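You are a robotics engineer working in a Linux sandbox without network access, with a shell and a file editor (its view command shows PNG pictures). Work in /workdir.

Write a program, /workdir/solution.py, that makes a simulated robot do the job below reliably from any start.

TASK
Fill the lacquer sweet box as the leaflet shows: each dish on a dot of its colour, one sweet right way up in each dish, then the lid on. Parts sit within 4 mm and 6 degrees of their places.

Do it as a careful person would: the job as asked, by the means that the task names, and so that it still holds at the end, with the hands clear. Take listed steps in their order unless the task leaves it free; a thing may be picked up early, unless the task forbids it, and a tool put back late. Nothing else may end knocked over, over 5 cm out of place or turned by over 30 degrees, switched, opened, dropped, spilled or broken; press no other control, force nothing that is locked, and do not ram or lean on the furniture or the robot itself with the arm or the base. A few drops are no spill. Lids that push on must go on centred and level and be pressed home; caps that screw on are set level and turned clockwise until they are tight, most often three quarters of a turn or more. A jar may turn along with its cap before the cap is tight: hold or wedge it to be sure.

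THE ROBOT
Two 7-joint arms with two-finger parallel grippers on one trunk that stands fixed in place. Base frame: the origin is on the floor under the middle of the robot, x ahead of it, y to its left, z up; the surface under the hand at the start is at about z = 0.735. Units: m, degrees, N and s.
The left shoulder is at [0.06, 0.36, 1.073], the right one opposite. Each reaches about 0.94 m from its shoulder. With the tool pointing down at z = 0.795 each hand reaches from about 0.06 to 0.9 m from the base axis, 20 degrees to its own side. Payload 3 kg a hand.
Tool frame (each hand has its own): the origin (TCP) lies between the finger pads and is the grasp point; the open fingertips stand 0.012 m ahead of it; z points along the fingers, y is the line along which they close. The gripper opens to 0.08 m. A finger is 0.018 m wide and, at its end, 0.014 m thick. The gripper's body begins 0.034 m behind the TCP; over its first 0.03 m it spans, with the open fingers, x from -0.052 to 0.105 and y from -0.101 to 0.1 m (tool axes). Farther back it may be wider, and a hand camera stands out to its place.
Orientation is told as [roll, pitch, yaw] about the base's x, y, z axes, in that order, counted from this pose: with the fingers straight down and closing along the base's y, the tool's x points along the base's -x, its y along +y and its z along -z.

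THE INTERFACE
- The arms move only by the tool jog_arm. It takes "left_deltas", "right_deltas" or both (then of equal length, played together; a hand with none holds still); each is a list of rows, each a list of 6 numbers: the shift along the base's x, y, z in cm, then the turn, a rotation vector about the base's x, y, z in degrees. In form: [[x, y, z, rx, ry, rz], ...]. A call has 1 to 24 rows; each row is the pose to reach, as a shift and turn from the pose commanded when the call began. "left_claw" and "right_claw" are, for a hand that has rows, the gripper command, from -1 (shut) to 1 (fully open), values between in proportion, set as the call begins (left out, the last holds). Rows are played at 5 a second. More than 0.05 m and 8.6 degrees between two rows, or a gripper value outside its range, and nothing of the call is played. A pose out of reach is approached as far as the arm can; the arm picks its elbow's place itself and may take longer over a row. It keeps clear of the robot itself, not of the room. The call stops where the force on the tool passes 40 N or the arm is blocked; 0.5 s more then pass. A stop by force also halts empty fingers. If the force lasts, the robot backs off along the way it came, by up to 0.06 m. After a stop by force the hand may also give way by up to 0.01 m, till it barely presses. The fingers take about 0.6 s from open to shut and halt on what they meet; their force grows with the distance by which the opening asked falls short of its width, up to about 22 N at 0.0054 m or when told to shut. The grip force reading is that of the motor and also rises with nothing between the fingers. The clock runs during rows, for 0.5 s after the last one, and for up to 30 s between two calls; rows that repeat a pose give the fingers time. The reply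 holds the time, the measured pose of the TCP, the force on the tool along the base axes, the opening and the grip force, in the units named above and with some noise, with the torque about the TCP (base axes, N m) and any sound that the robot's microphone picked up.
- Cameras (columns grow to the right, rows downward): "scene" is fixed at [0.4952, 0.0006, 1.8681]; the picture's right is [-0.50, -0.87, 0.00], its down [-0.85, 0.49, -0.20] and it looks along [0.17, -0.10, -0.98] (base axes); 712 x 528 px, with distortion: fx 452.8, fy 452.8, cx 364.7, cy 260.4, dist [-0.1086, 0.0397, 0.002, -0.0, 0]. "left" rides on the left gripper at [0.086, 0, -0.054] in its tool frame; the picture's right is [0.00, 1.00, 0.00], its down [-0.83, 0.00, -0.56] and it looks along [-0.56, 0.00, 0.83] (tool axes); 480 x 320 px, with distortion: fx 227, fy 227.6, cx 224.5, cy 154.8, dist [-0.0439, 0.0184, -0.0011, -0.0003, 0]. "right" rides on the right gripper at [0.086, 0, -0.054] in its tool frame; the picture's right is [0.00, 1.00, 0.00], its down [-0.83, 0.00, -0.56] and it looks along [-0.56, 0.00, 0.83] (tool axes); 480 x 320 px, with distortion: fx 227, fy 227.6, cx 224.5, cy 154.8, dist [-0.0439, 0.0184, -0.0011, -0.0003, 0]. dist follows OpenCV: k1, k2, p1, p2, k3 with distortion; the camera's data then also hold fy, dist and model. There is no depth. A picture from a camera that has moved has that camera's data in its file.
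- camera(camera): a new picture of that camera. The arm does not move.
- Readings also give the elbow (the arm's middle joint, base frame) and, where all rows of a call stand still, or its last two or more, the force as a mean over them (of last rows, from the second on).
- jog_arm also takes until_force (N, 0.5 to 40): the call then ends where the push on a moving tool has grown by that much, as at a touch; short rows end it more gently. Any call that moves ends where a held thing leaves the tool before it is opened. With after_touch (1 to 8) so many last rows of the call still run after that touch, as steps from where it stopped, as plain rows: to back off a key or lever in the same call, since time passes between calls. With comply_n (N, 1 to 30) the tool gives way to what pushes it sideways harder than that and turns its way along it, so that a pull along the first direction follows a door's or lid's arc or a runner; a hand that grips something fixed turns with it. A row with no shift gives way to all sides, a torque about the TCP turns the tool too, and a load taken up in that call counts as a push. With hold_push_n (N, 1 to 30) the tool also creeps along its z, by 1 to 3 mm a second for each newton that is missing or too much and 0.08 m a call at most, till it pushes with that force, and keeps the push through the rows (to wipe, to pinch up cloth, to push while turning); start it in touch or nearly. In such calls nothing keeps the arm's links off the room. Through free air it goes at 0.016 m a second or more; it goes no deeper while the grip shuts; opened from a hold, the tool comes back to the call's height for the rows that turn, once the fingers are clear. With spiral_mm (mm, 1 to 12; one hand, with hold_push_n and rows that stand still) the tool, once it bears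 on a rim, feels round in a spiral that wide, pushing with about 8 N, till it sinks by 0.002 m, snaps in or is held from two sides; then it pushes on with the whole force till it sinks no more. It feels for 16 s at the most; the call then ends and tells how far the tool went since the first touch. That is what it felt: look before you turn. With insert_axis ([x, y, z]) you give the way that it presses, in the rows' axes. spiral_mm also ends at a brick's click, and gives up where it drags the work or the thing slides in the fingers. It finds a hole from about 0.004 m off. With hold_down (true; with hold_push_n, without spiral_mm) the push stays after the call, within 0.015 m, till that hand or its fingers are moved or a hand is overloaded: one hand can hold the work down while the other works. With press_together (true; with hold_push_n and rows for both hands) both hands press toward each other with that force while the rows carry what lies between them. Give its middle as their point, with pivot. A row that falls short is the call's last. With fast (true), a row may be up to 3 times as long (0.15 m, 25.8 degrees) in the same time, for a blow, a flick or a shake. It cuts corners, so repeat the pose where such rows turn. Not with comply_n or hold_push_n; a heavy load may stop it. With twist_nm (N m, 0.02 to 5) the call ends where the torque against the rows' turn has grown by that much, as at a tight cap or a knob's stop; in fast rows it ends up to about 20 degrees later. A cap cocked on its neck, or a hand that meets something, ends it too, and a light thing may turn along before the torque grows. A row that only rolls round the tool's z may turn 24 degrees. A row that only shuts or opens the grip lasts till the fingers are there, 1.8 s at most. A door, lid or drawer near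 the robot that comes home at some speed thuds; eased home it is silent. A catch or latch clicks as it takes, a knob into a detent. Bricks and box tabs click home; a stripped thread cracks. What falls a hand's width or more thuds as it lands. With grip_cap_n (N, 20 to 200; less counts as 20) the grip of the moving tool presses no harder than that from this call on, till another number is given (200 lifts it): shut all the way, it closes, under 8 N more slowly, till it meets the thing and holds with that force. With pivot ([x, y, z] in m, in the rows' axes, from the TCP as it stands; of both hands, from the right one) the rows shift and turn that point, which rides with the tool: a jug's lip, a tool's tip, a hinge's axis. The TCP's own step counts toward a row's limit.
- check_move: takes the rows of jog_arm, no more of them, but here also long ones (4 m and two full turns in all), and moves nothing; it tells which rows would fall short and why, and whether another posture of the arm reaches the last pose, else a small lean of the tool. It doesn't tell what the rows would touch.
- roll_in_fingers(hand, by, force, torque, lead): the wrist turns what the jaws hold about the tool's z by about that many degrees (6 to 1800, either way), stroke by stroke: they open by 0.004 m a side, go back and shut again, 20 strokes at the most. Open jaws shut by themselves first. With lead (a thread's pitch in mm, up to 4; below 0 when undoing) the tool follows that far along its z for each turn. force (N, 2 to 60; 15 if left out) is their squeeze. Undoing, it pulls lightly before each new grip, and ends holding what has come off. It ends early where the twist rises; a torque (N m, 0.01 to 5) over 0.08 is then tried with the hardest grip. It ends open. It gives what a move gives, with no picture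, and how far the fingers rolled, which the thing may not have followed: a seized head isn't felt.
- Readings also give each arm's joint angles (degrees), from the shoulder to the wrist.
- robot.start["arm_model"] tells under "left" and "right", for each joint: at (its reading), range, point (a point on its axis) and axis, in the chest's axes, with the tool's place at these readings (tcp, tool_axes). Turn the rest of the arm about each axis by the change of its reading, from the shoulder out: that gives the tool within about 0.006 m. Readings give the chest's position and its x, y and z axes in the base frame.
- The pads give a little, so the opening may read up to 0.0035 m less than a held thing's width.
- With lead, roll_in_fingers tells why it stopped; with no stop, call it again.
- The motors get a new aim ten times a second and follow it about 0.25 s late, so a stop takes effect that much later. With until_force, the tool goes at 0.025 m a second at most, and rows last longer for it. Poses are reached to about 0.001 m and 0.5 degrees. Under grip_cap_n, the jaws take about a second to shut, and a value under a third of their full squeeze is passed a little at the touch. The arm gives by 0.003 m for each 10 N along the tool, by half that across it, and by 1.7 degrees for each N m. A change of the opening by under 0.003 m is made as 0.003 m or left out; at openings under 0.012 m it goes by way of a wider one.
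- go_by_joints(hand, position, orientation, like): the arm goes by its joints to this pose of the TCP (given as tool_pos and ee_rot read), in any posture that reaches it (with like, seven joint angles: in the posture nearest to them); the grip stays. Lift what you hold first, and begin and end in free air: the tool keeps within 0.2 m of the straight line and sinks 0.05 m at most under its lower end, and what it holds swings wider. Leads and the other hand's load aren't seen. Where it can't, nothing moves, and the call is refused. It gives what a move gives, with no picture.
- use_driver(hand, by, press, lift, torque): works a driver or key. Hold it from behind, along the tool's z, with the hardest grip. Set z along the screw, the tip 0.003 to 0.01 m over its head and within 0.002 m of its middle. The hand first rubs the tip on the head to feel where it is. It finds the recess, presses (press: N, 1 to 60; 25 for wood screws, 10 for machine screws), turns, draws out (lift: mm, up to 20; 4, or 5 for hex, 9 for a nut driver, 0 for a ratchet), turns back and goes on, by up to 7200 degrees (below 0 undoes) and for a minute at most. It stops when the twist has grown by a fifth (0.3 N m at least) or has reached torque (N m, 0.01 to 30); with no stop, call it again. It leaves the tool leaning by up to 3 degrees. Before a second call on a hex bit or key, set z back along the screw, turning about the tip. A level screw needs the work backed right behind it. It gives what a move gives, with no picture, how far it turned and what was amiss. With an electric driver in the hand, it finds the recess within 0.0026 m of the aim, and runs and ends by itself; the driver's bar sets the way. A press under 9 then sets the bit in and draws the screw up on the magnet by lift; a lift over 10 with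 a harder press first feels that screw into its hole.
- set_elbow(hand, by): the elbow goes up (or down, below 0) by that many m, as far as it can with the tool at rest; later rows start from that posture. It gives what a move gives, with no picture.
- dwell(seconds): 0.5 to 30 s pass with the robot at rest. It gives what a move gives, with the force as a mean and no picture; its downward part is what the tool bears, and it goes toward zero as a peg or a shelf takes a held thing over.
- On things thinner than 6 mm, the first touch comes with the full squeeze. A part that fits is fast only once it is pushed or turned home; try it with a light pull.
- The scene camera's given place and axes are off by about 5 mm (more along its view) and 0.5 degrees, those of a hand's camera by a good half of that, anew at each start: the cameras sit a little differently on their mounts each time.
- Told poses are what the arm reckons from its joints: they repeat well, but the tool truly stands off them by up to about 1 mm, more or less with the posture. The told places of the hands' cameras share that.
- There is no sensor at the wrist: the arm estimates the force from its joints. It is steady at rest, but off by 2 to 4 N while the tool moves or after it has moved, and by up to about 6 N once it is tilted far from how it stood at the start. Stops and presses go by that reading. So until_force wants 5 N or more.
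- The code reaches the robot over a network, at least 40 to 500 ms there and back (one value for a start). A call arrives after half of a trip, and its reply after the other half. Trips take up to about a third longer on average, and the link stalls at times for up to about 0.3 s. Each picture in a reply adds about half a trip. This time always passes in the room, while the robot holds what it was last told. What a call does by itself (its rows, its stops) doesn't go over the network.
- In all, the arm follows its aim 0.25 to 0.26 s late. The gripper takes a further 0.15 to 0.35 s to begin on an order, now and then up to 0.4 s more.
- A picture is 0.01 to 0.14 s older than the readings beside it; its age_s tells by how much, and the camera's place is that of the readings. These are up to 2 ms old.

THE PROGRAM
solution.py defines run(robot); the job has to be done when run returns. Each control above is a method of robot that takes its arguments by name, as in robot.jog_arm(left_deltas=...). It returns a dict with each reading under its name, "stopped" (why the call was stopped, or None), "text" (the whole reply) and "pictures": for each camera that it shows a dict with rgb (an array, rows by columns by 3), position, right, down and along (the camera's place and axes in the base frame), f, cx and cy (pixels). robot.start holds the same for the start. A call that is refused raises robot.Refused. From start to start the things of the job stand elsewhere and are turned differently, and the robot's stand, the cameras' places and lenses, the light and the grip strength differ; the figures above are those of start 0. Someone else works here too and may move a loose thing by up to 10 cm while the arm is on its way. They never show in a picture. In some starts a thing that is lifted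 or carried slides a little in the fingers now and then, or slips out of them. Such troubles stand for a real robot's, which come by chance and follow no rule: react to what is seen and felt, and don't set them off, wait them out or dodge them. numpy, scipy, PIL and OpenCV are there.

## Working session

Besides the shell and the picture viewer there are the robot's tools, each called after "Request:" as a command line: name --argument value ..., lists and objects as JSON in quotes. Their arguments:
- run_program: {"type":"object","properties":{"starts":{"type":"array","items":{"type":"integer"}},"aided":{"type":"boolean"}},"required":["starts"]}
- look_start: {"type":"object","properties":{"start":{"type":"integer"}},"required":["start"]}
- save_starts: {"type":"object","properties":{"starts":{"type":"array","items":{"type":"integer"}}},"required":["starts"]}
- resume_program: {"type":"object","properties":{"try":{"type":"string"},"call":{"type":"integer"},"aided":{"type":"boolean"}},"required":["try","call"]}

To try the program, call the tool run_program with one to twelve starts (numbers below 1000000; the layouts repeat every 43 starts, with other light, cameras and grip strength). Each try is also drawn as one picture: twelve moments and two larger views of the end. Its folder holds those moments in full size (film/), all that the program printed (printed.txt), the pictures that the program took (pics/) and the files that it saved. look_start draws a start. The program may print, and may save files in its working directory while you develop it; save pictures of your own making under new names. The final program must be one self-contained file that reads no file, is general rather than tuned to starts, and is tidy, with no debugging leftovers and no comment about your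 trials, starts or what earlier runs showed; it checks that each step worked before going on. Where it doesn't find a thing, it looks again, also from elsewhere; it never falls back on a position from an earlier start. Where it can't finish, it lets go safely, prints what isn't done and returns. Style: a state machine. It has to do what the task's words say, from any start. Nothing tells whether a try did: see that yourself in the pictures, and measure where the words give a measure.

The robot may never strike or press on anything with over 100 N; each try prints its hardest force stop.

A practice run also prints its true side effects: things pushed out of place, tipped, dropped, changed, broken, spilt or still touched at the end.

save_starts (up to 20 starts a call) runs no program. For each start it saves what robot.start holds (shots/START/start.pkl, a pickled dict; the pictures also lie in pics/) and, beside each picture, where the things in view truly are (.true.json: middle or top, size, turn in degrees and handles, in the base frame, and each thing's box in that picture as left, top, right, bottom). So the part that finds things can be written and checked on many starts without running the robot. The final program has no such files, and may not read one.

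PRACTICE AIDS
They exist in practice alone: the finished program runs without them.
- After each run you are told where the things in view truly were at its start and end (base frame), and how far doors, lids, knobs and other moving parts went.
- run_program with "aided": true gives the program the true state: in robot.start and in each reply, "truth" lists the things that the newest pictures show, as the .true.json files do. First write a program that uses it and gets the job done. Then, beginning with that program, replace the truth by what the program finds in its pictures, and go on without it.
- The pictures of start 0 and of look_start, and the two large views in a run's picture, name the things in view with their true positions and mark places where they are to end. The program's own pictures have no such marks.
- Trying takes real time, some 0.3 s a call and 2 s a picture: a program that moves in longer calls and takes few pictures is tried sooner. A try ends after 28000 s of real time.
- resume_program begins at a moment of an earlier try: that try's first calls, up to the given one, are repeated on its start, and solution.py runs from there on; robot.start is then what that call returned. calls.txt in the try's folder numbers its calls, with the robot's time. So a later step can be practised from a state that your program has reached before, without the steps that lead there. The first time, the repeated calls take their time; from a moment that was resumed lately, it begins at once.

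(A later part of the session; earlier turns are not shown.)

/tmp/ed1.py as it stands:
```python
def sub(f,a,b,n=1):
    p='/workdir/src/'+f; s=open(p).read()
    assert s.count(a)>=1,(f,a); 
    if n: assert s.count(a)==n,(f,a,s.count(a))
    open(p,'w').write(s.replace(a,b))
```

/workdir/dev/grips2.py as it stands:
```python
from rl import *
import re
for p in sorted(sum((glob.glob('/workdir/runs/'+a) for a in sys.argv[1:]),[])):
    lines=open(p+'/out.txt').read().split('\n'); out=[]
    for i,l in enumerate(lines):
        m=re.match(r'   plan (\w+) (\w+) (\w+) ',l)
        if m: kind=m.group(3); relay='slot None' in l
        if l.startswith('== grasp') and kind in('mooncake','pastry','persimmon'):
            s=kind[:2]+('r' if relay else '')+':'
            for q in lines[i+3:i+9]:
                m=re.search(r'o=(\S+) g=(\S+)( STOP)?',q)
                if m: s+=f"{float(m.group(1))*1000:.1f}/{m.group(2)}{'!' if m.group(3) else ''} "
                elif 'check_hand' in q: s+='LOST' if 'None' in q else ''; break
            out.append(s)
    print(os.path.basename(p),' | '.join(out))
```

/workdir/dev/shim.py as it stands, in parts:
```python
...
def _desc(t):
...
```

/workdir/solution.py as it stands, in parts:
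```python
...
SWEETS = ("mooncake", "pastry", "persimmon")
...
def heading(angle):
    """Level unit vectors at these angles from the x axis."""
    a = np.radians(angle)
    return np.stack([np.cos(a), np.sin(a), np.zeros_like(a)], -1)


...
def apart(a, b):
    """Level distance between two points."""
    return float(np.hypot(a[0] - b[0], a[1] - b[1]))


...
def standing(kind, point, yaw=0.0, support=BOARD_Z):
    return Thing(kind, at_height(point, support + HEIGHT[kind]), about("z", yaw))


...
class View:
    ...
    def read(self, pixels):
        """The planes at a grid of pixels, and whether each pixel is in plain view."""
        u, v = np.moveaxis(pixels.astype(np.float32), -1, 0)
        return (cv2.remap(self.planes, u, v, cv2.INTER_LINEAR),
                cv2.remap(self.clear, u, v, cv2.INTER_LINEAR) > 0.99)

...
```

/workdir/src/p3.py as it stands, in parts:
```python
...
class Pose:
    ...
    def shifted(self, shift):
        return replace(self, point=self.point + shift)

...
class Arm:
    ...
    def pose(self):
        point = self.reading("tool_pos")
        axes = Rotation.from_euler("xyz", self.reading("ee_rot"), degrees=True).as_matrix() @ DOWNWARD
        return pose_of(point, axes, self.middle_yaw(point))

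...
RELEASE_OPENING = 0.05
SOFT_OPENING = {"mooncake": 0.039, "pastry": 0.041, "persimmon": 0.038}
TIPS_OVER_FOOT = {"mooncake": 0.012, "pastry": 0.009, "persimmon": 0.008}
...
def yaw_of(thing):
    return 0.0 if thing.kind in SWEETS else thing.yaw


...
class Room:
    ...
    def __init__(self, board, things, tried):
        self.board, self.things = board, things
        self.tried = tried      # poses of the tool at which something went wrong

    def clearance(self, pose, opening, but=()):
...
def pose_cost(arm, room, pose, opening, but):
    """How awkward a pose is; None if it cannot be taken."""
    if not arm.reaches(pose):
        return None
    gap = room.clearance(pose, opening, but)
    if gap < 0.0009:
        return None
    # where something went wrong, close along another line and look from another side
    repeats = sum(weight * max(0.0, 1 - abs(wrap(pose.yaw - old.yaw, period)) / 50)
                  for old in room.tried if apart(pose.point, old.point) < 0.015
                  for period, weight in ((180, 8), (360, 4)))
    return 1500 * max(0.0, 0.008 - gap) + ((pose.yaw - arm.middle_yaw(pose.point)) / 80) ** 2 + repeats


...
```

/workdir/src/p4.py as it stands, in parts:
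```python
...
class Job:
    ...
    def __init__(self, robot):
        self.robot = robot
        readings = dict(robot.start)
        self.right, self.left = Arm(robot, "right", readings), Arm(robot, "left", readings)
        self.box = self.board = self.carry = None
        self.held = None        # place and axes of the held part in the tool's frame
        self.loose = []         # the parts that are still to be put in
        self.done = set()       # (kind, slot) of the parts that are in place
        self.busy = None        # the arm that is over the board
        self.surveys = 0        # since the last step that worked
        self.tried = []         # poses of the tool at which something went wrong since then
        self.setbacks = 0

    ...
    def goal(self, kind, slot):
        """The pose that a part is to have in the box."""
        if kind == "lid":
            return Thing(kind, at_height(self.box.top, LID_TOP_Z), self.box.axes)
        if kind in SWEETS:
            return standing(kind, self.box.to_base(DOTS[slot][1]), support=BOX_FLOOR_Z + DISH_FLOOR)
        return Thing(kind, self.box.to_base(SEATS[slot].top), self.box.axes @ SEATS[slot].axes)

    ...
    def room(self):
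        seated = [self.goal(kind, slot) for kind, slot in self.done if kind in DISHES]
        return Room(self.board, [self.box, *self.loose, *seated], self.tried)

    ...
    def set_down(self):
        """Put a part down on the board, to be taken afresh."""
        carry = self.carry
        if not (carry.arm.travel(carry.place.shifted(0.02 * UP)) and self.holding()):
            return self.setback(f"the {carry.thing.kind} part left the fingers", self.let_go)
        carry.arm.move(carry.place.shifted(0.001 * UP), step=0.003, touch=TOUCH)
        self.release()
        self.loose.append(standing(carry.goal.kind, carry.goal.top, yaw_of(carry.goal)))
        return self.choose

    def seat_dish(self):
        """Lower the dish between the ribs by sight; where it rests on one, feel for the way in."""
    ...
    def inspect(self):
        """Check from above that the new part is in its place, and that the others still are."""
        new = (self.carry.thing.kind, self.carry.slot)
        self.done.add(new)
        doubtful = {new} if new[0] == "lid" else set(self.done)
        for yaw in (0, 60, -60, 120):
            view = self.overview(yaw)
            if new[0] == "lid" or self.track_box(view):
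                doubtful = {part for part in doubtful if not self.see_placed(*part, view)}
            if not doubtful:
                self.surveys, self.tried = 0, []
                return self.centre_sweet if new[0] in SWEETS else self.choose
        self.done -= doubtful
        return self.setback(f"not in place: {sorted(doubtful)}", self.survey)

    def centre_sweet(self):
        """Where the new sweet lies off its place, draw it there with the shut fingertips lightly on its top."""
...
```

```bash
cd /workdir; d=$(ls -d runs/035*); grep -E "plan|sight|setback|check_hand" $d/out.txt | sed -E 's/ m [0-9.]+ sh [0-9.]+//' | cut -c1-230; python dev/grips2.py '035*'
```

```text
   plan right around pastry [0.4465, -0.5095, 0.7662] yaw -0.0 tilt 20.2 | true [0.45, -0.509, 0.753] yaw -84.0 tilt 21 err [0.8, -0.5, 1.5] -> slot None [0.519, -0.52, 0.778] pick [180.0, -0.0, 0.0] place [60.0, -0.0, 0.0] cost 1
   sight pastry [0.4471, -0.5091, 0.766] yaw -0.0 tilt 20.2 | true [0.45, -0.509, 0.753] yaw -84.0 tilt 21 err [1.4, -0.1, 1.3]
   sight pastry [0.4471, -0.5089, 0.7656] yaw -0.0 tilt 20.2 | true [0.45, -0.509, 0.753] yaw -84.0 tilt 21 err [1.5, 0.1, 0.9]
   check_hand None
setback: the pastry part is not in the fingers
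   check_hand None
   plan right around pastry [0.4459, -0.5084, 0.7662] yaw -0.0 tilt 20.2 | true [0.45, -0.509, 0.753] yaw -83.0 tilt 21 err [0.2, 0.6, 1.5] -> slot None [0.519, -0.52, 0.778] pick [25.0, -0.0, 0.0] place [30.0, -0.0, 0.0] cost 20 
   sight pastry [0.4456, -0.5089, 0.7661] yaw -0.0 tilt 20.2 | true [0.45, -0.509, 0.753] yaw -83.0 tilt 21 err [-0.1, 0.1, 1.4]
   sight pastry [0.4454, -0.5091, 0.7658] yaw -0.0 tilt 20.2 | true [0.45, -0.509, 0.753] yaw -83.0 tilt 21 err [-0.2, -0.1, 1.1]
   check_hand None
setback: the pastry part is not in the fingers
   check_hand None
   plan right around pastry [0.4454, -0.509, 0.7662] yaw -0.0 tilt 20.2 | true [0.45, -0.508, 0.753] yaw -83.0 tilt 21 err [-0.3, -1.0, 1.5] -> slot None [0.519, -0.52, 0.778] pick [-25.0, -0.0, 0.0] place [-0.0, -0.0, 0.0] cost 2
   sight pastry [0.4446, -0.508, 0.7661] yaw -0.0 tilt 20.2 | true [0.45, -0.508, 0.753] yaw -83.0 tilt 21 err [-1.0, 0.0, 1.4]
   sight pastry [0.4449, -0.5079, 0.7658] yaw -0.0 tilt 20.2 | true [0.45, -0.508, 0.753] yaw -83.0 tilt 21 err [-0.8, 0.1, 1.1]
   check_hand pastry [0.444, -0.5081, 0.8424] yaw 0.1 tilt 20.7 | true [0.449, -0.509, 0.829] yaw -84.0 tilt 20 err [-0.5, 0.9, 1.7]
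   check_hand pastry [0.5196, -0.5222, 0.7979] yaw 25.3 tilt 20.4 | true [0.525, -0.521, 0.785] yaw -59.0 tilt 20 err [-1.5, 0.7, 1.2]
   plan right around pastry [0.5193, -0.5202, 0.772] yaw 0.0 tilt 0.0 | true [0.525, -0.521, 0.785] yaw -59.0 tilt 20 err [-5.7, 0.8, -25.5] -> slot 1 [0.766, -0.13, 0.781] pick [30.0, -0.0, 0.0] place [15.0, -0.0, 0.0] cost 10 cp
   sight pastry [0.5292, -0.5198, 0.7719] yaw 0.0 tilt 0.0 | true [0.529, -0.52, 0.759] yaw -59.0 tilt 0 err [0.2, 0.2, 0.4]
   sight pastry [0.5294, -0.5197, 0.7719] yaw 0.0 tilt 0.0 | true [0.529, -0.52, 0.759] yaw -59.0 tilt 0 err [0.4, 0.3, 0.4]
   check_hand None
setback: the pastry part is not in the fingers
   check_hand None
   plan right around pastry [0.5304, -0.5212, 0.772] yaw 0.0 tilt 0.0 | true [0.529, -0.521, 0.759] yaw -59.0 tilt 0 err [1.4, -0.2, 0.5] -> slot 1 [0.766, -0.13, 0.781] pick [-30.0, -0.0, 0.0] place [15.0, -0.0, 0.0] cost 11 cpu 
   sight pastry [0.5296, -0.5206, 0.772] yaw 0.0 tilt 0.0 | true [0.529, -0.521, 0.759] yaw -59.0 tilt 0 err [0.6, 0.4, 0.5]
   sight pastry [0.5296, -0.5206, 0.772] yaw 0.0 tilt 0.0 | true [0.529, -0.521, 0.759] yaw -59.0 tilt 0 err [0.6, 0.4, 0.5]
   check_hand pastry [0.766, -0.1295, 0.836] yaw 45.1 tilt 0.2 | true [0.766, -0.13, 0.823] yaw -14.0 tilt 0 err [0.0, 0.5, 0.5]
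035_start26 par:42.2/0.2 42.2/0.0 LOST | par:42.6/0.1 42.6/0.0 LOST | par:40.7/0.6 40.7/0.2  | pa:41.0/0.1 41.0/0.0 LOST | pa:41.0/0.7! 41.0/0.9 41.0/0.9 
```

```bash
cd /workdir; python - <<'E'
exec(open('/tmp/ed1.py').read())
sub('p4.py','''        self.loose.append(standing(carry.goal.kind, carry.goal.top, yaw_of(carry.goal)))
''','''        self.loose.append(standing(carry.goal.kind, carry.goal.top, yaw_of(carry.goal)))
        if carry.thing.kind in SWEETS:
            self.tried.append(carry.place)      # the grip may have flattened it along this line
''')
sub('p3.py','''for old in room.tried if apart(pose.point, old.point) < 0.015''','''for old in room.tried if apart(pose.point, old.point) < 0.02''')
sub('p3.py','''# poses of the tool at which something went wrong
''','''# poses of the tool that are better not taken again
''')
sub('p4.py','''# poses of the tool at which something went wrong since then''','''# poses of the tool, since then, that are better not taken again''')
E
cat > dev/inject.py <<'E'


_aim=aim; _rng=np.random.default_rng()
def aim(pose,held,goal):
    p=_aim(pose,held,goal)
    return p.shifted((0.0037 if held.kind=='persimmon' else 0.005)*heading(_rng.uniform(0,360))) if held.kind in SWEETS else p
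_tid=top_in_dish
def top_in_dish(goal,view):
    t=_tid(goal,view)
    if _sys._getframe(1).f_code.co_name=='centre_sweet': print('   offset',np.round(1000*(t-goal.top)[:2],1).tolist(),_desc(replace(goal,top=t)))
    return t
E
cat src/p[1-9].py dev/shim.py dev/inject.py > solution.py
```

```text
(no output)
```

Request:
run_program --starts '[3,23,66,26,0,34,37,38,39,41,27,22]' --aided true

```text
start 3: the program ran to its end; ended at 937 s after 496 calls; force stops 0; side effects: none; picture: runs/036_start3/film.png
truly, at the start (base frame, m): pink fan dish middle [0.856, 0.242, 0.761], turned -90.0 degrees; mooncake middle [0.631, -0.34, 0.759], turned -1.0 degrees; green fan dish middle [0.856, 0.1, 0.761], turned -90.0 degrees; white pastry middle [0.649, -0.205, 0.759], turned -51.0 degrees; pink fan dish middle [0.751, 0.1, 0.761], turned -90.0 degrees; mooncake middle [0.637, -0.484, 0.759], turned 176.0 degrees; green fan dish middle [0.751, 0.242, 0.761], turned -90.0 degrees; white pastry middle [0.622, -0.397, 0.759], turned -90.0 degrees; pink fan dish middle [0.646, 0.242, 0.761], turned -90.0 degrees; mooncake middle [0.574, -0.17, 0.759], turned -2.0 degrees; green fan dish middle [0.636, 0.102, 0.761], turned 86.0 degrees; white pastry middle [0.555, -0.6, 0.747], turned 128.0 degrees; yellow six-sided dish middle [0.58, -0.086, 0.761], turned 174.0 degrees; dried persimmon middle [0.553, -0.311, 0.751], turned -56.0 degrees; lacquer lid middle [0.792, -0.435, 0.768], turned -90.0 degrees; sweet box board middle [0.74, -0.13, 0.741], turned -90.0 degrees
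truly, at the end (base frame, m): green fan dish middle [0.863, -0.13, 0.767], turned 90.0 degrees; lacquer lid middle [0.799, -0.131, 0.803], turned -90.0 degrees; eight-dot tile middle [0.467, 0.56, 0.74], turned 0.0 degrees; nine-dot tile middle [0.498, 0.56, 0.74], turned 0.0 degrees; seven-dot tile middle [0.528, 0.56, 0.74], turned 0.0 degrees; six-dot tile middle [0.558, 0.56, 0.74], turned -1.0 degrees; nine-dot tile middle [0.36, 0.667, 0.74], turned -90.0 degrees; five-dot tile middle [0.589, 0.56, 0.74], turned 0.0 degrees; one-bamboo tile middle [0.62, 0.56, 0.74], turned 0.0 degrees; four-dot tile middle [0.65, 0.56, 0.74], turned -1.0 degrees; four-bamboo tile middle [0.68, 0.56, 0.74], turned -1.0 degrees; three-dot tile middle [0.711, 0.56, 0.74], turned 1.0 degrees; nine-bamboo tile middle [0.742, 0.56, 0.74], turned 0.0 degrees
calls 496 clock 937.1 cpu 35  []

start 23: the program ran to its end; ended at 786 s after 486 calls; force stops 0; side effects: none; picture: runs/036_start23/film.png
truly, at the start (base frame, m): pink fan dish middle [0.806, 0.142, 0.761], turned -90.0 degrees; mooncake middle [0.53, -0.36, 0.759], turned 58.0 degrees; green fan dish middle [0.804, -0.012, 0.761], turned 124.0 degrees; white pastry middle [0.572, -0.205, 0.759], turned -90.0 degrees; pink fan dish middle [0.701, 0.0, 0.761], turned -90.0 degrees; mooncake middle [0.526, -0.63, 0.759], turned -108.0 degrees; green fan dish middle [0.701, 0.142, 0.761], turned -90.0 degrees; white pastry middle [0.568, -0.45, 0.759], turned 71.0 degrees; pink fan dish middle [0.588, 0.174, 0.761], turned 26.0 degrees; mooncake middle [0.572, -0.278, 0.759], turned -90.0 degrees; green fan dish middle [0.596, 0.0, 0.761], turned -90.0 degrees; white pastry middle [0.582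, -0.711, 0.747], turned 119.0 degrees; yellow six-sided dish middle [0.562, -0.136, 0.761], turned -7.0 degrees; dried persimmon middle [0.599, -0.341, 0.757], turned -103.0 degrees; lacquer lid middle [0.742, -0.535, 0.768], turned -90.0 degrees; sweet box board middle [0.69, -0.23, 0.741], turned -90.0 degrees
truly, at the end (base frame, m): pink fan dish middle [0.779, -0.174, 0.767], turned 151.0 degrees; green fan dish middle [0.813, -0.23, 0.767], turned 91.0 degrees; green fan dish middle [0.716, -0.287, 0.767], turned -29.0 degrees; lacquer lid middle [0.748, -0.231, 0.803], turned -89.0 degrees; four-dot tile middle [0.6, 0.46, 0.74], turned -1.0 degrees; four-bamboo tile middle [0.63, 0.46, 0.74], turned -1.0 degrees; three-dot tile middle [0.661, 0.46, 0.74], turned 1.0 degrees; two-bamboo tile middle [0.64, 0.631, 0.732], turned 7.0 degrees; nine-bamboo tile middle [0.692, 0.46, 0.74], turned 0.0 degrees; nine-bamboo tile middle [0.461, 0.787, 0.732], turned -100.0 degrees; four-dot tile middle [0.679, 0.612, 0.732], turned 7.0 degrees; one-dot tile middle [0.722, 0.46, 0.74], turned 1.0 degrees; six-dot tile middle [0.753, 0.46, 0.74], turned 1.0 degrees
calls 486 clock 785.8 cpu 70 270:the pastry part is not in the fingers; 327:the pastry part is not in the fingers; 358:the pastry part is not in the fingers []

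start 66: the program ran to its end; ended at 752 s after 415 calls; force stops 0; side effects: none; picture: runs/036_start66/film.png
truly, at the start (base frame, m): pink fan dish middle [0.806, 0.142, 0.761], turned -90.0 degrees; mooncake middle [0.53, -0.36, 0.759], turned 58.0 degrees; green fan dish middle [0.804, -0.012, 0.761], turned 124.0 degrees; white pastry middle [0.572, -0.205, 0.759], turned -90.0 degrees; pink fan dish middle [0.701, 0.0, 0.761], turned -90.0 degrees; mooncake middle [0.526, -0.63, 0.759], turned -108.0 degrees; green fan dish middle [0.701, 0.142, 0.761], turned -90.0 degrees; white pastry middle [0.568, -0.45, 0.759], turned 71.0 degrees; pink fan dish middle [0.588, 0.174, 0.761], turned 26.0 degrees; mooncake middle [0.572, -0.278, 0.759], turned -90.0 degrees; green fan dish middle [0.596, 0.0, 0.761], turned -90.0 degrees; white pastry middle [0.582, -0.711, 0.747], turned 119.0 degrees; yellow six-sided dish middle [0.562, -0.136, 0.761], turned -7.0 degrees; dried persimmon middle [0.599, -0.341, 0.757], turned -103.0 degrees; lacquer lid middle [0.742, -0.535, 0.768], turned -90.0 degrees; sweet box board middle [0.69, -0.23, 0.741], turned -90.0 degrees
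truly, at the end (base frame, m): pink fan dish middle [0.78, -0.176, 0.767], turned 149.0 degrees; green fan dish middle [0.813, -0.232, 0.767], turned 89.0 degrees; green fan dish middle [0.714, -0.287, 0.767], turned -31.0 degrees; green fan dish middle [0.716, -0.175, 0.767], turned -151.0 degrees; lacquer lid middle [0.749, -0.232, 0.803], turned -91.0 degrees; eight-dot tile middle [0.417, 0.46, 0.74], turned 0.0 degrees; nine-dot tile middle [0.448, 0.46, 0.74], turned 0.0 degrees; seven-dot tile middle [0.478, 0.46, 0.74], turned 0.0 degrees; six-dot tile middle [0.508, 0.46, 0.74], turned -1.0 degrees; nine-dot tile middle [0.31, 0.567, 0.74], turned -90.0 degrees; five-dot tile middle [0.539, 0.46, 0.74], turned 0.0 degrees; one-bamboo tile middle [0.57, 0.46, 0.74], turned 0.0 degrees; four-dot tile middle [0.6, 0.46, 0.74], turned -1.0 degrees; four-bamboo tile middle [0.63, 0.46, 0.74], turned -1.0 degrees; three-dot tile middle [0.661, 0.46, 0.74], turned 1.0 degrees; two-bamboo tile middle [0.64, 0.631, 0.732], turned 7.0 degrees
calls 415 clock 751.7 cpu 42 296:the pastry part is not in the fingers []

start 26: the program ran to its end; ended at 801 s after 481 calls; force stops 0; side effects: none; picture: runs/036_start26/film.png
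truly, at the start (base frame, m): pink fan dish middle [0.756, 0.242, 0.761], turned -90.0 degrees; mooncake middle [0.453, -0.308, 0.754], turned -49.0 degrees; green fan dish middle [0.756, 0.1, 0.761], turned -90.0 degrees; white pastry middle [0.453, -0.155, 0.753], turned -139.0 degrees; pink fan dish middle [0.651, 0.1, 0.761], turned -90.0 degrees; mooncake middle [0.522, -0.619, 0.747], turned -8.0 degrees; green fan dish middle [0.651, 0.242, 0.761], turned -90.0 degrees; white pastry middle [0.484, -0.428, 0.759], turned -152.0 degrees; pink fan dish middle [0.546, 0.242, 0.761], turned -90.0 degrees; mooncake middle [0.527, -0.332, 0.759], turned 4.0 degrees; green fan dish middle [0.546, 0.1, 0.761], turned -90.0 degrees; white pastry middle [0.451, -0.509, 0.753], turned -86.0 degrees; yellow six-sided dish middle [0.503, -0.061, 0.761], turned 149.0 degrees; dried persimmon middle [0.522, -0.251, 0.757], turned -90.0 degrees; lacquer lid middle [0.692, -0.435, 0.768], turned -90.0 degrees; sweet box board middle [0.64, -0.13, 0.741], turned -90.0 degrees
truly, at the end (base frame, m): green fan dish middle [0.763, -0.13, 0.767], turned 90.0 degrees; lacquer lid middle [0.698, -0.13, 0.803], turned -90.0 degrees; six-dot tile middle [0.458, 0.56, 0.74], turned -1.0 degrees; five-dot tile middle [0.489, 0.56, 0.74], turned 0.0 degrees; one-bamboo tile middle [0.52, 0.56, 0.74], turned 0.0 degrees; four-dot tile middle [0.55, 0.56, 0.74], turned -1.0 degrees; four-bamboo tile middle [0.58, 0.56, 0.74], turned -1.0 degrees; three-dot tile middle [0.611, 0.56, 0.74], turned 1.0 degrees; nine-bamboo tile middle [0.642, 0.56, 0.74], turned 0.0 degrees; one-dot tile middle [0.672, 0.56, 0.74], turned 1.0 degrees; six-dot tile middle [0.703, 0.56, 0.74], turned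 1.0 degrees; two-bamboo tile middle [0.59, 0.731, 0.732], turned 7.0 degrees; four-dot tile middle [0.629, 0.712, 0.732], turned 7.0 degrees; six-dot tile middle [0.733, 0.56, 0.74], turned 1.0 degrees
calls 481 clock 800.9 cpu 39 388:the pastry part is not in the fingers []

start 0: the program ran to its end; ended at 871 s after 517 calls; force stops 0; side effects: none; picture: runs/036_start0/film.png
truly, at the start (base frame, m): pink fan dish middle [0.856, 0.192, 0.761], turned -90.0 degrees; mooncake middle [0.585, -0.368, 0.759], turned 12.0 degrees; green fan dish middle [0.856, 0.05, 0.761], turned -90.0 degrees; white pastry middle [0.599, -0.204, 0.759], turned 126.0 degrees; pink fan dish middle [0.74, 0.033, 0.761], turned 108.0 degrees; mooncake middle [0.638, -0.669, 0.747], turned -49.0 degrees; green fan dish middle [0.749, 0.23, 0.761], turned 113.0 degrees; white pastry middle [0.622, -0.447, 0.759], turned -90.0 degrees; pink fan dish middle [0.646, 0.192, 0.761], turned -90.0 degrees; mooncake middle [0.562, 0.055, 0.756], turned -63.0 degrees; green fan dish middle [0.646, 0.05, 0.761], turned -90.0 degrees; white pastry middle [0.611, -0.6, 0.759], turned -13.0 degrees; yellow six-sided dish middle [0.618, -0.075, 0.761], turned -90.0 degrees; dried persimmon middle [0.645, -0.282, 0.757], turned -124.0 degrees; lacquer lid middle [0.792, -0.485, 0.768], turned -90.0 degrees; sweet box board middle [0.74, -0.18, 0.741], turned -90.0 degrees
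truly, at the end (base frame, m): green fan dish middle [0.862, -0.182, 0.767], turned 90.0 degrees; mooncake middle [0.832, -0.123, 0.769], turned -42.0 degrees; lacquer lid middle [0.797, -0.183, 0.803], turned -90.0 degrees; eight-dot tile middle [0.467, 0.51, 0.74], turned 0.0 degrees; nine-dot tile middle [0.498, 0.51, 0.74], turned 0.0 degrees; seven-dot tile middle [0.528, 0.51, 0.74], turned 0.0 degrees; six-dot tile middle [0.558, 0.51, 0.74], turned -1.0 degrees; five-dot tile middle [0.589, 0.51, 0.74], turned 0.0 degrees; one-bamboo tile middle [0.62, 0.51, 0.74], turned 0.0 degrees; four-dot tile middle [0.65, 0.51, 0.74], turned -1.0 degrees; four-bamboo tile middle [0.68, 0.51, 0.74], turned -1.0 degrees; three-dot tile middle [0.711, 0.51, 0.74], turned 1.0 degrees; nine-bamboo tile middle [0.742, 0.51, 0.74], turned 0.0 degrees; two-bamboo tile middle [0.69, 0.681, 0.732], turned 7.0 degrees; nine-bamboo tile middle [0.511, 0.837, 0.732], turned -100.0 degrees; one-dot tile middle [0.772, 0.51, 0.74], turned 1.0 degrees
calls 517 clock 871.2 cpu 70 317:the pastry part is not in the fingers; 374:the pastry part is not in the fingers; 431:the pastry part is not in the fingers []

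start 34: the program ran to its end; ended at 747 s after 427 calls; force stops 1, the hardest at 40 N; side effects: none; picture: runs/036_start34/film.png
truly, at the start (base frame, m): pink fan dish middle [0.756, 0.142, 0.761], turned -90.0 degrees; mooncake middle [0.484, -0.414, 0.759], turned -107.0 degrees; green fan dish middle [0.756, 0.0, 0.761], turned -90.0 degrees; white pastry middle [0.475, 0.058, 0.759], turned -6.0 degrees; pink fan dish middle [0.651, 0.0, 0.761], turned -90.0 degrees; mooncake middle [0.478, -0.645, 0.759], turned 20.0 degrees; green fan dish middle [0.651, 0.142, 0.761], turned -90.0 degrees; white pastry middle [0.522, -0.497, 0.759], turned -90.0 degrees; pink fan dish middle [0.542, 0.2, 0.761], turned 27.0 degrees; mooncake middle [0.552, -0.221, 0.759], turned -142.0 degrees; green fan dish middle [0.546, 0.0, 0.761], turned -90.0 degrees; white pastry middle [0.456, -0.531, 0.754], turned -168.0 degrees; yellow six-sided dish middle [0.518, -0.125, 0.761], turned -90.0 degrees; dried persimmon middle [0.455, -0.265, 0.751], turned -87.0 degrees; lacquer lid middle [0.692, -0.535, 0.768], turned -90.0 degrees; lacquer sweet box middle [0.698, -0.23, 0.77], turned -90.0 degrees
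truly, at the end (base frame, m): pink fan dish middle [0.731, -0.175, 0.767], turned 150.0 degrees; green fan dish middle [0.764, -0.231, 0.767], turned 90.0 degrees; green fan dish middle [0.666, -0.176, 0.767], turned -150.0 degrees; green fan dish middle [0.665, -0.288, 0.767], turned -30.0 degrees; lacquer lid middle [0.699, -0.232, 0.803], turned -90.0 degrees; nine-dot tile middle [0.398, 0.46, 0.74], turned 0.0 degrees; seven-dot tile middle [0.428, 0.46, 0.74], turned 0.0 degrees; eight-dot tile middle [0.367, 0.46, 0.74], turned 0.0 degrees; six-dot tile middle [0.458, 0.46, 0.74], turned -1.0 degrees; east seat drawer middle [0.55, 0.473, 0.595], slid to -0.0 (shut 0.0, open 0.115); sweet box board middle [0.64, -0.23, 0.741], turned -90.0 degrees
truly, parts that move: east seat drawer slides from 0 (shut) to 115 (open) mm: -0 at the start, -0 to -0 on the way, -0 at the end
calls 427 clock 747.1 cpu 29 141:the green part lies otherwise than thought []

start 37: the program ran to its end; ended at 877 s after 505 calls; force stops 0; side effects: none; picture: runs/036_start37/film.png
truly, at the start (base frame, m): pink fan dish middle [0.806, 0.092, 0.761], turned -90.0 degrees; mooncake middle [0.505, -0.578, 0.754], turned -99.0 degrees; green fan dish middle [0.806, -0.05, 0.761], turned -90.0 degrees; white pastry middle [0.572, -0.255, 0.759], turned -90.0 degrees; pink fan dish middle [0.701, -0.05, 0.761], turned -90.0 degrees; mooncake middle [0.502, -0.662, 0.753], turned 178.0 degrees; green fan dish middle [0.701, 0.092, 0.761], turned -90.0 degrees; white pastry middle [0.548, -0.491, 0.759], turned -110.0 degrees; pink fan dish middle [0.596, 0.092, 0.761], turned -90.0 degrees; mooncake middle [0.607, -0.317, 0.759], turned 175.0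 degrees; green fan dish middle [0.575, -0.047, 0.761], turned 128.0 degrees; white pastry middle [0.582, -0.688, 0.759], turned 49.0 degrees; yellow six-sided dish middle [0.568, -0.175, 0.761], turned -90.0 degrees; dried persimmon middle [0.559, -0.414, 0.757], turned -166.0 degrees; lacquer lid middle [0.742, -0.585, 0.768], turned -90.0 degrees; sweet box board middle [0.69, -0.28, 0.741], turned -90.0 degrees
truly, at the end (base frame, m): pink fan dish middle [0.779, -0.339, 0.767], turned 29.0 degrees; green fan dish middle [0.715, -0.337, 0.767], turned -30.0 degrees; green fan dish middle [0.716, -0.225, 0.767], turned -151.0 degrees; green fan dish middle [0.812, -0.282, 0.767], turned 89.0 degrees; lacquer lid middle [0.748, -0.282, 0.803], turned -91.0 degrees; eight-dot tile middle [0.417, 0.41, 0.74], turned 0.0 degrees; nine-dot tile middle [0.448, 0.41, 0.74], turned 0.0 degrees; nine-dot tile middle [0.31, 0.517, 0.74], turned -90.0 degrees; seven-dot tile middle [0.478, 0.41, 0.74], turned 0.0 degrees; six-dot tile middle [0.508, 0.41, 0.74], turned -1.0 degrees; five-dot tile middle [0.539, 0.41, 0.74], turned 0.0 degrees; one-bamboo tile middle [0.57, 0.41, 0.74], turned 0.0 degrees; four-dot tile middle [0.6, 0.41, 0.74], turned -1.0 degrees; four-bamboo tile middle [0.63, 0.41, 0.74], turned -1.0 degrees; nine-bamboo tile middle [0.461, 0.737, 0.732], turned -100.0 degrees; two-bamboo tile middle [0.64, 0.581, 0.732], turned 7.0 degrees
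calls 505 clock 876.6 cpu 67 294:the pastry part is not in the fingers; 391:the pastry part is not in the fingers; 442:the persimmon part is not where it was []

start 38: the program ran to its end; ended at 818 s after 485 calls; force stops 0; side effects: none; picture: runs/036_start38/film.png
truly, at the start (base frame, m): pink fan dish middle [0.756, 0.192, 0.761], turned -90.0 degrees; mooncake middle [0.541, -0.336, 0.759], turned -21.0 degrees; green fan dish middle [0.756, 0.05, 0.761], turned -90.0 degrees; white pastry middle [0.456, -0.14, 0.754], turned -99.0 degrees; pink fan dish middle [0.636, 0.042, 0.761], turned 89.0 degrees; mooncake middle [0.5, -0.611, 0.759], turned 18.0 degrees; green fan dish middle [0.651, 0.192, 0.761], turned -90.0 degrees; white pastry middle [0.522, -0.447, 0.759], turned -90.0 degrees; pink fan dish middle [0.527, 0.227, 0.761], turned 5.0 degrees; mooncake middle [0.529, -0.184, 0.759], turned 75.0 degrees; green fan dish middle [0.546, 0.05, 0.761], turned -90.0 degrees; white pastry middle [0.454, -0.501, 0.753], turned 75.0 degrees; yellow six-sided dish middle [0.527, -0.069, 0.761], turned 179.0 degrees; dried persimmon middle [0.455, -0.326, 0.751], turned -30.0 degrees; lacquer lid middle [0.692, -0.485, 0.768], turned -90.0 degrees; sweet box board middle [0.64, -0.18, 0.741], turned -90.0 degrees
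truly, at the end (base frame, m): pink fan dish middle [0.73, -0.123, 0.767], turned 150.0 degrees; green fan dish middle [0.762, -0.179, 0.767], turned 90.0 degrees; green fan dish middle [0.666, -0.236, 0.767], turned -30.0 degrees; green fan dish middle [0.666, -0.124, 0.767], turned -150.0 degrees; lacquer lid middle [0.699, -0.18, 0.803], turned -90.0 degrees; nine-dot tile middle [0.398, 0.51, 0.74], turned 0.0 degrees; seven-dot tile middle [0.428, 0.51, 0.74], turned 0.0 degrees; eight-dot tile middle [0.367, 0.51, 0.74], turned 0.0 degrees; six-dot tile middle [0.458, 0.51, 0.74], turned -1.0 degrees; five-dot tile middle [0.489, 0.51, 0.74], turned 0.0 degrees; one-bamboo tile middle [0.52, 0.51, 0.74], turned 0.0 degrees; four-dot tile middle [0.55, 0.51, 0.74], turned -1.0 degrees; four-bamboo tile middle [0.58, 0.51, 0.74], turned -1.0 degrees; nine-dot tile middle [0.26, 0.617, 0.74], turned -90.0 degrees; east seat drawer middle [0.55, 0.523, 0.595], slid to -0.0 (shut 0.0, open 0.115)
truly, parts that move: east seat drawer slides from 0 (shut) to 115 (open) mm: -0 at the start, -0 to -0 on the way, -0 at the end
calls 485 clock 818.0 cpu 43 325:the pastry part is not in the fingers []

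start 39: the program ran to its end; ended at 897 s after 452 calls; force stops 0; side effects: none; picture: runs/036_start39/film.png
truly, at the start (base frame, m): pink fan dish middle [0.856, 0.142, 0.761], turned -90.0 degrees; mooncake middle [0.588, -0.434, 0.759], turned 8.0 degrees; green fan dish middle [0.872, -0.034, 0.761], turned -134.0 degrees; white pastry middle [0.552, -0.197, 0.753], turned 93.0 degrees; pink fan dish middle [0.751, 0.0, 0.761], turned -90.0 degrees; mooncake middle [0.62, -0.613, 0.759], turned -82.0 degrees; green fan dish middle [0.751, 0.142, 0.761], turned -90.0 degrees; white pastry middle [0.585, -0.504, 0.759], turned 109.0 degrees; pink fan dish middle [0.64, 0.167, 0.761], turned 109.0 degrees; mooncake middle [0.598, -0.27, 0.759], turned -138.0 degrees; green fan dish middle [0.646, 0.0, 0.761], turned -90.0 degrees; white pastry middle [0.589, -0.731, 0.747], turned 179.0 degrees; yellow six-sided dish middle [0.618, -0.125, 0.761], turned -90.0 degrees; dried persimmon middle [0.579, -0.346, 0.757], turned -20.0 degrees; lacquer lid middle [0.792, -0.535, 0.768], turned -90.0 degrees; sweet box board middle [0.74, -0.23, 0.741], turned -90.0 degrees
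truly, at the end (base frame, m): green fan dish middle [0.864, -0.231, 0.767], turned 90.0 degrees; lacquer lid middle [0.8, -0.231, 0.803], turned -90.0 degrees; eight-dot tile middle [0.467, 0.46, 0.74], turned 0.0 degrees; nine-dot tile middle [0.36, 0.567, 0.74], turned -90.0 degrees; nine-dot tile middle [0.498, 0.46, 0.74], turned 0.0 degrees; seven-dot tile middle [0.528, 0.46, 0.74], turned 0.0 degrees; six-dot tile middle [0.558, 0.46, 0.74], turned -1.0 degrees; five-dot tile middle [0.589, 0.46, 0.74], turned 0.0 degrees; one-bamboo tile middle [0.619, 0.46, 0.74], turned 0.0 degrees; four-dot tile middle [0.65, 0.46, 0.74], turned -1.0 degrees; four-bamboo tile middle [0.68, 0.46, 0.74], turned -1.0 degrees; three-dot tile middle [0.711, 0.46, 0.74], turned 1.0 degrees; nine-bamboo tile middle [0.511, 0.787, 0.732], turned -100.0 degrees; two-bamboo tile middle [0.69, 0.632, 0.732], turned 7.0 degrees; nine-bamboo tile middle [0.742, 0.46, 0.74], turned 0.0 degrees; four-dot tile middle [0.729, 0.612, 0.732], turned 7.0 degrees
calls 452 clock 897.0 cpu 29 33:the yellow part lies otherwise than thought []

start 41: the program ran to its end; ended at 999 s after 568 calls; force stops 0; side effects: none; picture: runs/036_start41/film.png
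truly, at the start (base frame, m): pink fan dish middle [0.756, 0.292, 0.761], turned -90.0 degrees; mooncake middle [0.46, -0.262, 0.755], turned -173.0 degrees; green fan dish middle [0.756, 0.15, 0.761], turned -90.0 degrees; white pastry middle [0.458, 0.235, 0.754], turned 131.0 degrees; pink fan dish middle [0.651, 0.15, 0.761], turned -90.0 degrees; mooncake middle [0.563, -0.554, 0.747], turned -179.0 degrees; green fan dish middle [0.651, 0.292, 0.761], turned -90.0 degrees; white pastry middle [0.48, -0.367, 0.759], turned -57.0 degrees; pink fan dish middle [0.534, 0.36, 0.761], turned 17.0 degrees; mooncake middle [0.503, -0.112, 0.759], turned 0.0 degrees; green fan dish middle [0.546, 0.15, 0.761], turned -90.0 degrees; white pastry middle [0.488, -0.579, 0.747], turned 110.0 degrees; yellow six-sided dish middle [0.518, 0.025, 0.761], turned -90.0 degrees; dried persimmon middle [0.537, -0.224, 0.757], turned 171.0 degrees; lacquer lid middle [0.692, -0.385, 0.768], turned -90.0 degrees; sweet box board middle [0.64, -0.08, 0.741], turned -90.0 degrees
truly, at the end (base frame, m): white pastry middle [0.764, -0.08, 0.769], turned 68.0 degrees; green fan dish middle [0.763, -0.08, 0.767], turned 90.0 degrees; lacquer lid middle [0.698, -0.08, 0.803], turned -30.0 degrees; nine-dot tile middle [0.398, 0.61, 0.74], turned 0.0 degrees; eight-dot tile middle [0.367, 0.61, 0.74], turned 0.0 degrees; nine-dot tile middle [0.26, 0.717, 0.74], turned -90.0 degrees
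calls 568 clock 998.5 cpu 65 171:the green part lies otherwise than thought; 203:the green part is not in the fingers; 421:the pastry part is not in the fingers; 529:the lid part is not in the fingers []

start 27: the program ran to its end; ended at 828 s after 491 calls; force stops 0; side effects: none; picture: runs/036_start27/film.png
truly, at the start (base frame, m): pink fan dish middle [0.856, 0.242, 0.761], turned -90.0 degrees; mooncake middle [0.558, -0.373, 0.755], turned -175.0 degrees; green fan dish middle [0.875, 0.086, 0.761], turned -130.0 degrees; white pastry middle [0.574, -0.306, 0.759], turned 111.0 degrees; pink fan dish middle [0.751, 0.1, 0.761], turned -90.0 degrees; mooncake middle [0.658, -0.629, 0.747], turned 111.0 degrees; green fan dish middle [0.748, 0.257, 0.761], turned -61.0 degrees; white pastry middle [0.585, -0.105, 0.759], turned 94.0 degrees; pink fan dish middle [0.646, 0.242, 0.761], turned -90.0 degrees; mooncake middle [0.652, -0.184, 0.759], turned 35.0 degrees; green fan dish middle [0.646, 0.1, 0.761], turned -90.0 degrees; white pastry middle [0.593, -0.498, 0.759], turned -86.0 degrees; yellow six-sided dish middle [0.593, -0.024, 0.761], turned 8.0 degrees; dried persimmon middle [0.559, -0.206, 0.752], turned -150.0 degrees; lacquer lid middle [0.792, -0.435, 0.768], turned -90.0 degrees; five-dot tile middle [0.589, 0.56, 0.74], turned 0.0 degrees
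truly, at the end (base frame, m): green fan dish middle [0.864, -0.13, 0.767], turned 89.0 degrees; lacquer lid middle [0.799, -0.13, 0.803], turned -90.0 degrees; six-dot tile middle [0.558, 0.56, 0.74], turned -1.0 degrees; five-dot tile middle [0.589, 0.56, 0.74], turned 0.0 degrees; one-bamboo tile middle [0.62, 0.56, 0.74], turned 0.0 degrees; four-dot tile middle [0.65, 0.56, 0.74], turned -1.0 degrees; four-bamboo tile middle [0.68, 0.56, 0.74], turned -1.0 degrees; three-dot tile middle [0.711, 0.56, 0.74], turned 1.0 degrees; nine-bamboo tile middle [0.742, 0.56, 0.74], turned 0.0 degrees; one-dot tile middle [0.772, 0.56, 0.74], turned 1.0 degrees
calls 491 clock 828.5 cpu 33 446:the persimmon part lies otherwise than thought []

start 22: the program ran to its end; ended at 888 s after 488 calls; force stops 0; side effects: none; picture: runs/036_start22/film.png
truly, at the start (base frame, m): pink fan dish middle [0.756, 0.242, 0.761], turned -90.0 degrees; mooncake middle [0.545, -0.381, 0.759], turned -104.0 degrees; green fan dish middle [0.756, 0.1, 0.761], turned -90.0 degrees; white pastry middle [0.496, -0.13, 0.759], turned -165.0 degrees; pink fan dish middle [0.651, 0.1, 0.761], turned -90.0 degrees; mooncake middle [0.548, -0.463, 0.759], turned 92.0 degrees; green fan dish middle [0.665, 0.277, 0.761], turned -106.0 degrees; white pastry middle [0.46, -0.405, 0.755], turned 167.0 degrees; pink fan dish middle [0.522, 0.314, 0.761], turned 82.0 degrees; mooncake middle [0.453, -0.227, 0.754], turned 178.0 degrees; green fan dish middle [0.525, 0.131, 0.761], turned -96.0 degrees; white pastry middle [0.519, -0.631, 0.747], turned -50.0 degrees; yellow six-sided dish middle [0.518, -0.025, 0.761], turned -90.0 degrees; dried persimmon middle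 [0.522, -0.251, 0.757], turned -90.0 degrees; lacquer lid middle [0.692, -0.435, 0.768], turned -90.0 degrees; sweet box board middle [0.64, -0.13, 0.741], turned -90.0 degrees
truly, at the end (base frame, m): green fan dish middle [0.763, -0.13, 0.767], turned 90.0 degrees; lacquer lid middle [0.698, -0.131, 0.803], turned -90.0 degrees; nine-dot tile middle [0.398, 0.56, 0.74], turned 0.0 degrees; seven-dot tile middle [0.428, 0.56, 0.74], turned 0.0 degrees; eight-dot tile middle [0.367, 0.56, 0.74], turned 0.0 degrees; one-dot tile middle [0.672, 0.56, 0.74], turned 1.0 degrees; six-dot tile middle [0.703, 0.56, 0.74], turned 1.0 degrees; four-dot tile middle [0.629, 0.712, 0.732], turned 7.0 degrees; six-dot tile middle [0.733, 0.56, 0.74], turned 1.0 degrees; east seat drawer middle [0.55, 0.573, 0.595], slid to -0.0 (shut 0.0, open 0.115)
truly, parts that move: east seat drawer slides from 0 (shut) to 115 (open) mm: -0 at the start, -0 to -0 on the way, -0 at the end
calls 488 clock 887.5 cpu 52 103:the pink part lies otherwise than thought; 282:the mooncake part left the fingers; 392:the pastry part lies otherwise than thought; 401:the pastry part is not in the fingers []
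```

```bash
cd /workdir/dev; python endcheck.py '036_*' | sed -E 's/ (gre|pin|yel)\((6[3-6]|0|1),-?[01]\)//g'; grep -n "STOP" ../runs/036_start34/out.txt | grep -v "left the tool" | cut -c1-260; python - <<'E'
import glob,re,os
for d in sorted(glob.glob('/workdir/runs/036_*')):
    txt=open(d+'/out.txt').read(); out=[]
    for blk in re.findall(r'== centre_sweet.*?(?=\n== )',txt,flags=re.S):
        offs=re.findall(r'offset \[(\S+), (\S+)\] (\w\w)',blk)
        out.append(offs[0][2]+':'+'>'.join(f'{(float(a)**2+float(b)**2)**.5:.1f}' for a,b,_ in offs)+('S' if 'STOP' in blk else ''))
    print(os.path.basename(d),' '.join(out))
E
```

```text
036_start0 498 14 moo(68,-0) moo(69,-1) moo(69,-2) pas(66,-2) pas(67,-0) pas(69,0) per(3,1)
036_start22 469 14 moo(68,0) moo(69,0) moo(71,-1) pas(67,0) pas(68,-1) pas(70,-1) per(3,-1)
036_start23 484 14 moo(68,-0) moo(69,-1) moo(69,-1) pas(67,1) pas(68,-0) pas(69,2) per(1,-0)
036_start26 479 14 moo(68,-0) moo(68,0) moo(68,0) pas(67,-1) pas(68,-0) pas(69,-3) per(1,-1)
036_start27 489 14 moo(68,-1) moo(68,0) moo(69,-4) pas(65,1) pas(67,-0) pas(68,2) per(2,1)
036_start3 476 14 moo(70,-0) moo(70,0) moo(70,1) pas(66,1) pas(67,0) pas(68,1) per(1,0)
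036_start34 425 14 moo(64,-0) moo(67,-0) moo(70,-1) pas(66,-1) pas(66,2) pas(69,-0) per(2,0)
036_start37 503 14 moo(67,-1) moo(69,0) moo(71,-0) pas(66,-0) pas(68,-2) pas(68,2) per(1,0)
036_start38 483 14 moo(68,0) moo(69,1) moo(71,1) pas(68,-1) pas(68,-1) pas(69,-0) per(2,-0)
036_start39 450 14 moo(67,-0) moo(69,-1) moo(69,1) pas(67,-2) pas(68,0) pas(69,0) per(2,1)
036_start41 566 14 moo(66,-1) moo(68,0) moo(69,-1) pas(66,0) pas(67,-0) pas(69,1) per(2,-0)
036_start66 413 14 moo(68,-0) moo(68,-0) moo(69,1) pas(65,2) pas(66,0) pas(69,1) per(1,0)
75:43 t=81.1 r [0.6985, -0.2309, 0.7861] [-0.1, 0.2, 89.9] F[-0.9, -1.7, 1.3] o=0.0277 g=0.1 STOP stopped in row 6 (right hand): the force on the tool changed by as much as was asked; the 
287:176 t=338.0 r [0.7636, -0.2314, 0.7845] [-0.2, -0.1, -89.8] F[0.4, -2.0, 1.9] o=0.0312 g=0.1 STOP stopped in row 8 (right hand): the force on the tool changed by as much as was asked; the 
400:246 t=447.3 r [0.7339, -0.2922, 0.795] [0.0, -0.4, 104.9] F[1.3, 0.9, 3.9] o=0.0409 g=6.1 STOP stopped in row 5 (right hand): the force on the tool changed by as much as was asked; the 
413:254 t=461.7 r [0.7309, -0.2922, 0.8125] [-0.1, 0.0, 105.0] F[0.5, -0.1, 4.9] o=0.0099 g=0.1 STOP stopped in row 2 (right hand): the force on the tool passed its limit at 40 N (the reading
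430:267 t=490.3 r [0.7278, -0.2857, 0.7932] [-0.1, -0.1, 104.7] F[1.4, -1.2, 2.3] o=0.0 g=28.9 STOP stopped in row 7 (right hand): the force on the tool changed by as much as was asked; the 
439:274 t=505.5 r [0.7295, -0.2865, 0.7931] [0.0, -0.1, 104.9] F[0.3, -1.1, 2.8] o=0.0 g=28.9 STOP stopped in row 7 (right hand): the force on the tool changed by as much as was asked; the 
675:421 t=737.0 r [0.6995, -0.2313, 0.8119] [0.0, -0.3, 29.5] F[0.8, -2.1, -0.2] o=0.0268 g=37.2 STOP stopped in row 11 (right hand): the force on the tool changed by as much as was asked; the
036_start0 mo:4.9>1.8 mo:4.5>1.4 mo:4.5>4.5>0.5S pa:4.6>2.1 pa:4.5>1.6 pa:3.6>2.5 pe:2.7
036_start22 mo:5.1>4.5>0.5 mo:4.9>0.7 mo:2.7 pa:3.6>2.5 pa:5.1>2.1 pa:4.6>0.7 pe:2.5
036_start23 mo:5.5>4.6>0.0S mo:5.3>0.5 mo:6.9>0.7 pa:5.6>2.1 pa:5.5>3.5>1.0 pa:5.0>2.5 pe:3.5>0.7
036_start26 mo:3.0>0.7 mo:4.9>1.1 mo:4.2>0.0 pa:4.0>2.5 pa:3.2>0.5 pa:3.6>1.5 pe:4.3>1.1
036_start27 mo:4.0>0.5 mo:5.6>1.5 mo:3.6>2.5 pa:5.6>2.9>1.6 pa:4.5>4.0>1.5 pa:3.5>2.2 pe:3.5>1.4
036_start3 mo:3.5>2.0 mo:4.5>4.0>1.1S mo:4.0>2.7 pa:5.9>3.8>1.0 pa:4.5>3.4>1.4 pa:3.6>3.2>3.2>0.7S pe:2.8>1.1
036_start34 mo:4.6>1.6 mo:4.7>1.4 mo:3.0>8.9>7.1>4.9>3.6S pa:3.5>1.6 pa:5.7>2.5 pa:5.3>1.4 pe:3.5>1.1
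036_start37 mo:4.5>1.1 mo:6.0>1.1 mo:2.9>1.1 pa:5.2>3.0>2.0 pa:4.6>2.8>2.5 pa:3.0>1.0 pe:3.6>1.1
036_start38 mo:5.7>1.0 mo:4.3>0.7 mo:4.7>4.0>1.1 pa:3.4>1.6 pa:4.5>3.6>1.6 pa:6.4>3.4>1.5 pe:3.0>2.7
036_start39 mo:5.6>1.0 mo:5.5>1.1 mo:4.3>1.1 pa:3.0>1.5 pa:4.6>4.1>2.0 pa:5.1>4.1>2.1 pe:5.3>3.9>0.7
036_start41 mo:4.9>1.1 mo:5.1>1.1 mo:6.0>0.5 pa:6.2>3.0>0.7 pa:4.0>1.1 pa:4.5>4.0>0.7S pe:3.0>2.1S
036_start66 mo:3.5>0.5 mo:4.9>1.1 mo:5.8>0.5 pa:6.5>4.5>1.8S pa:4.6>2.5 pa:5.2>2.7 pe:3.0>0.5
```

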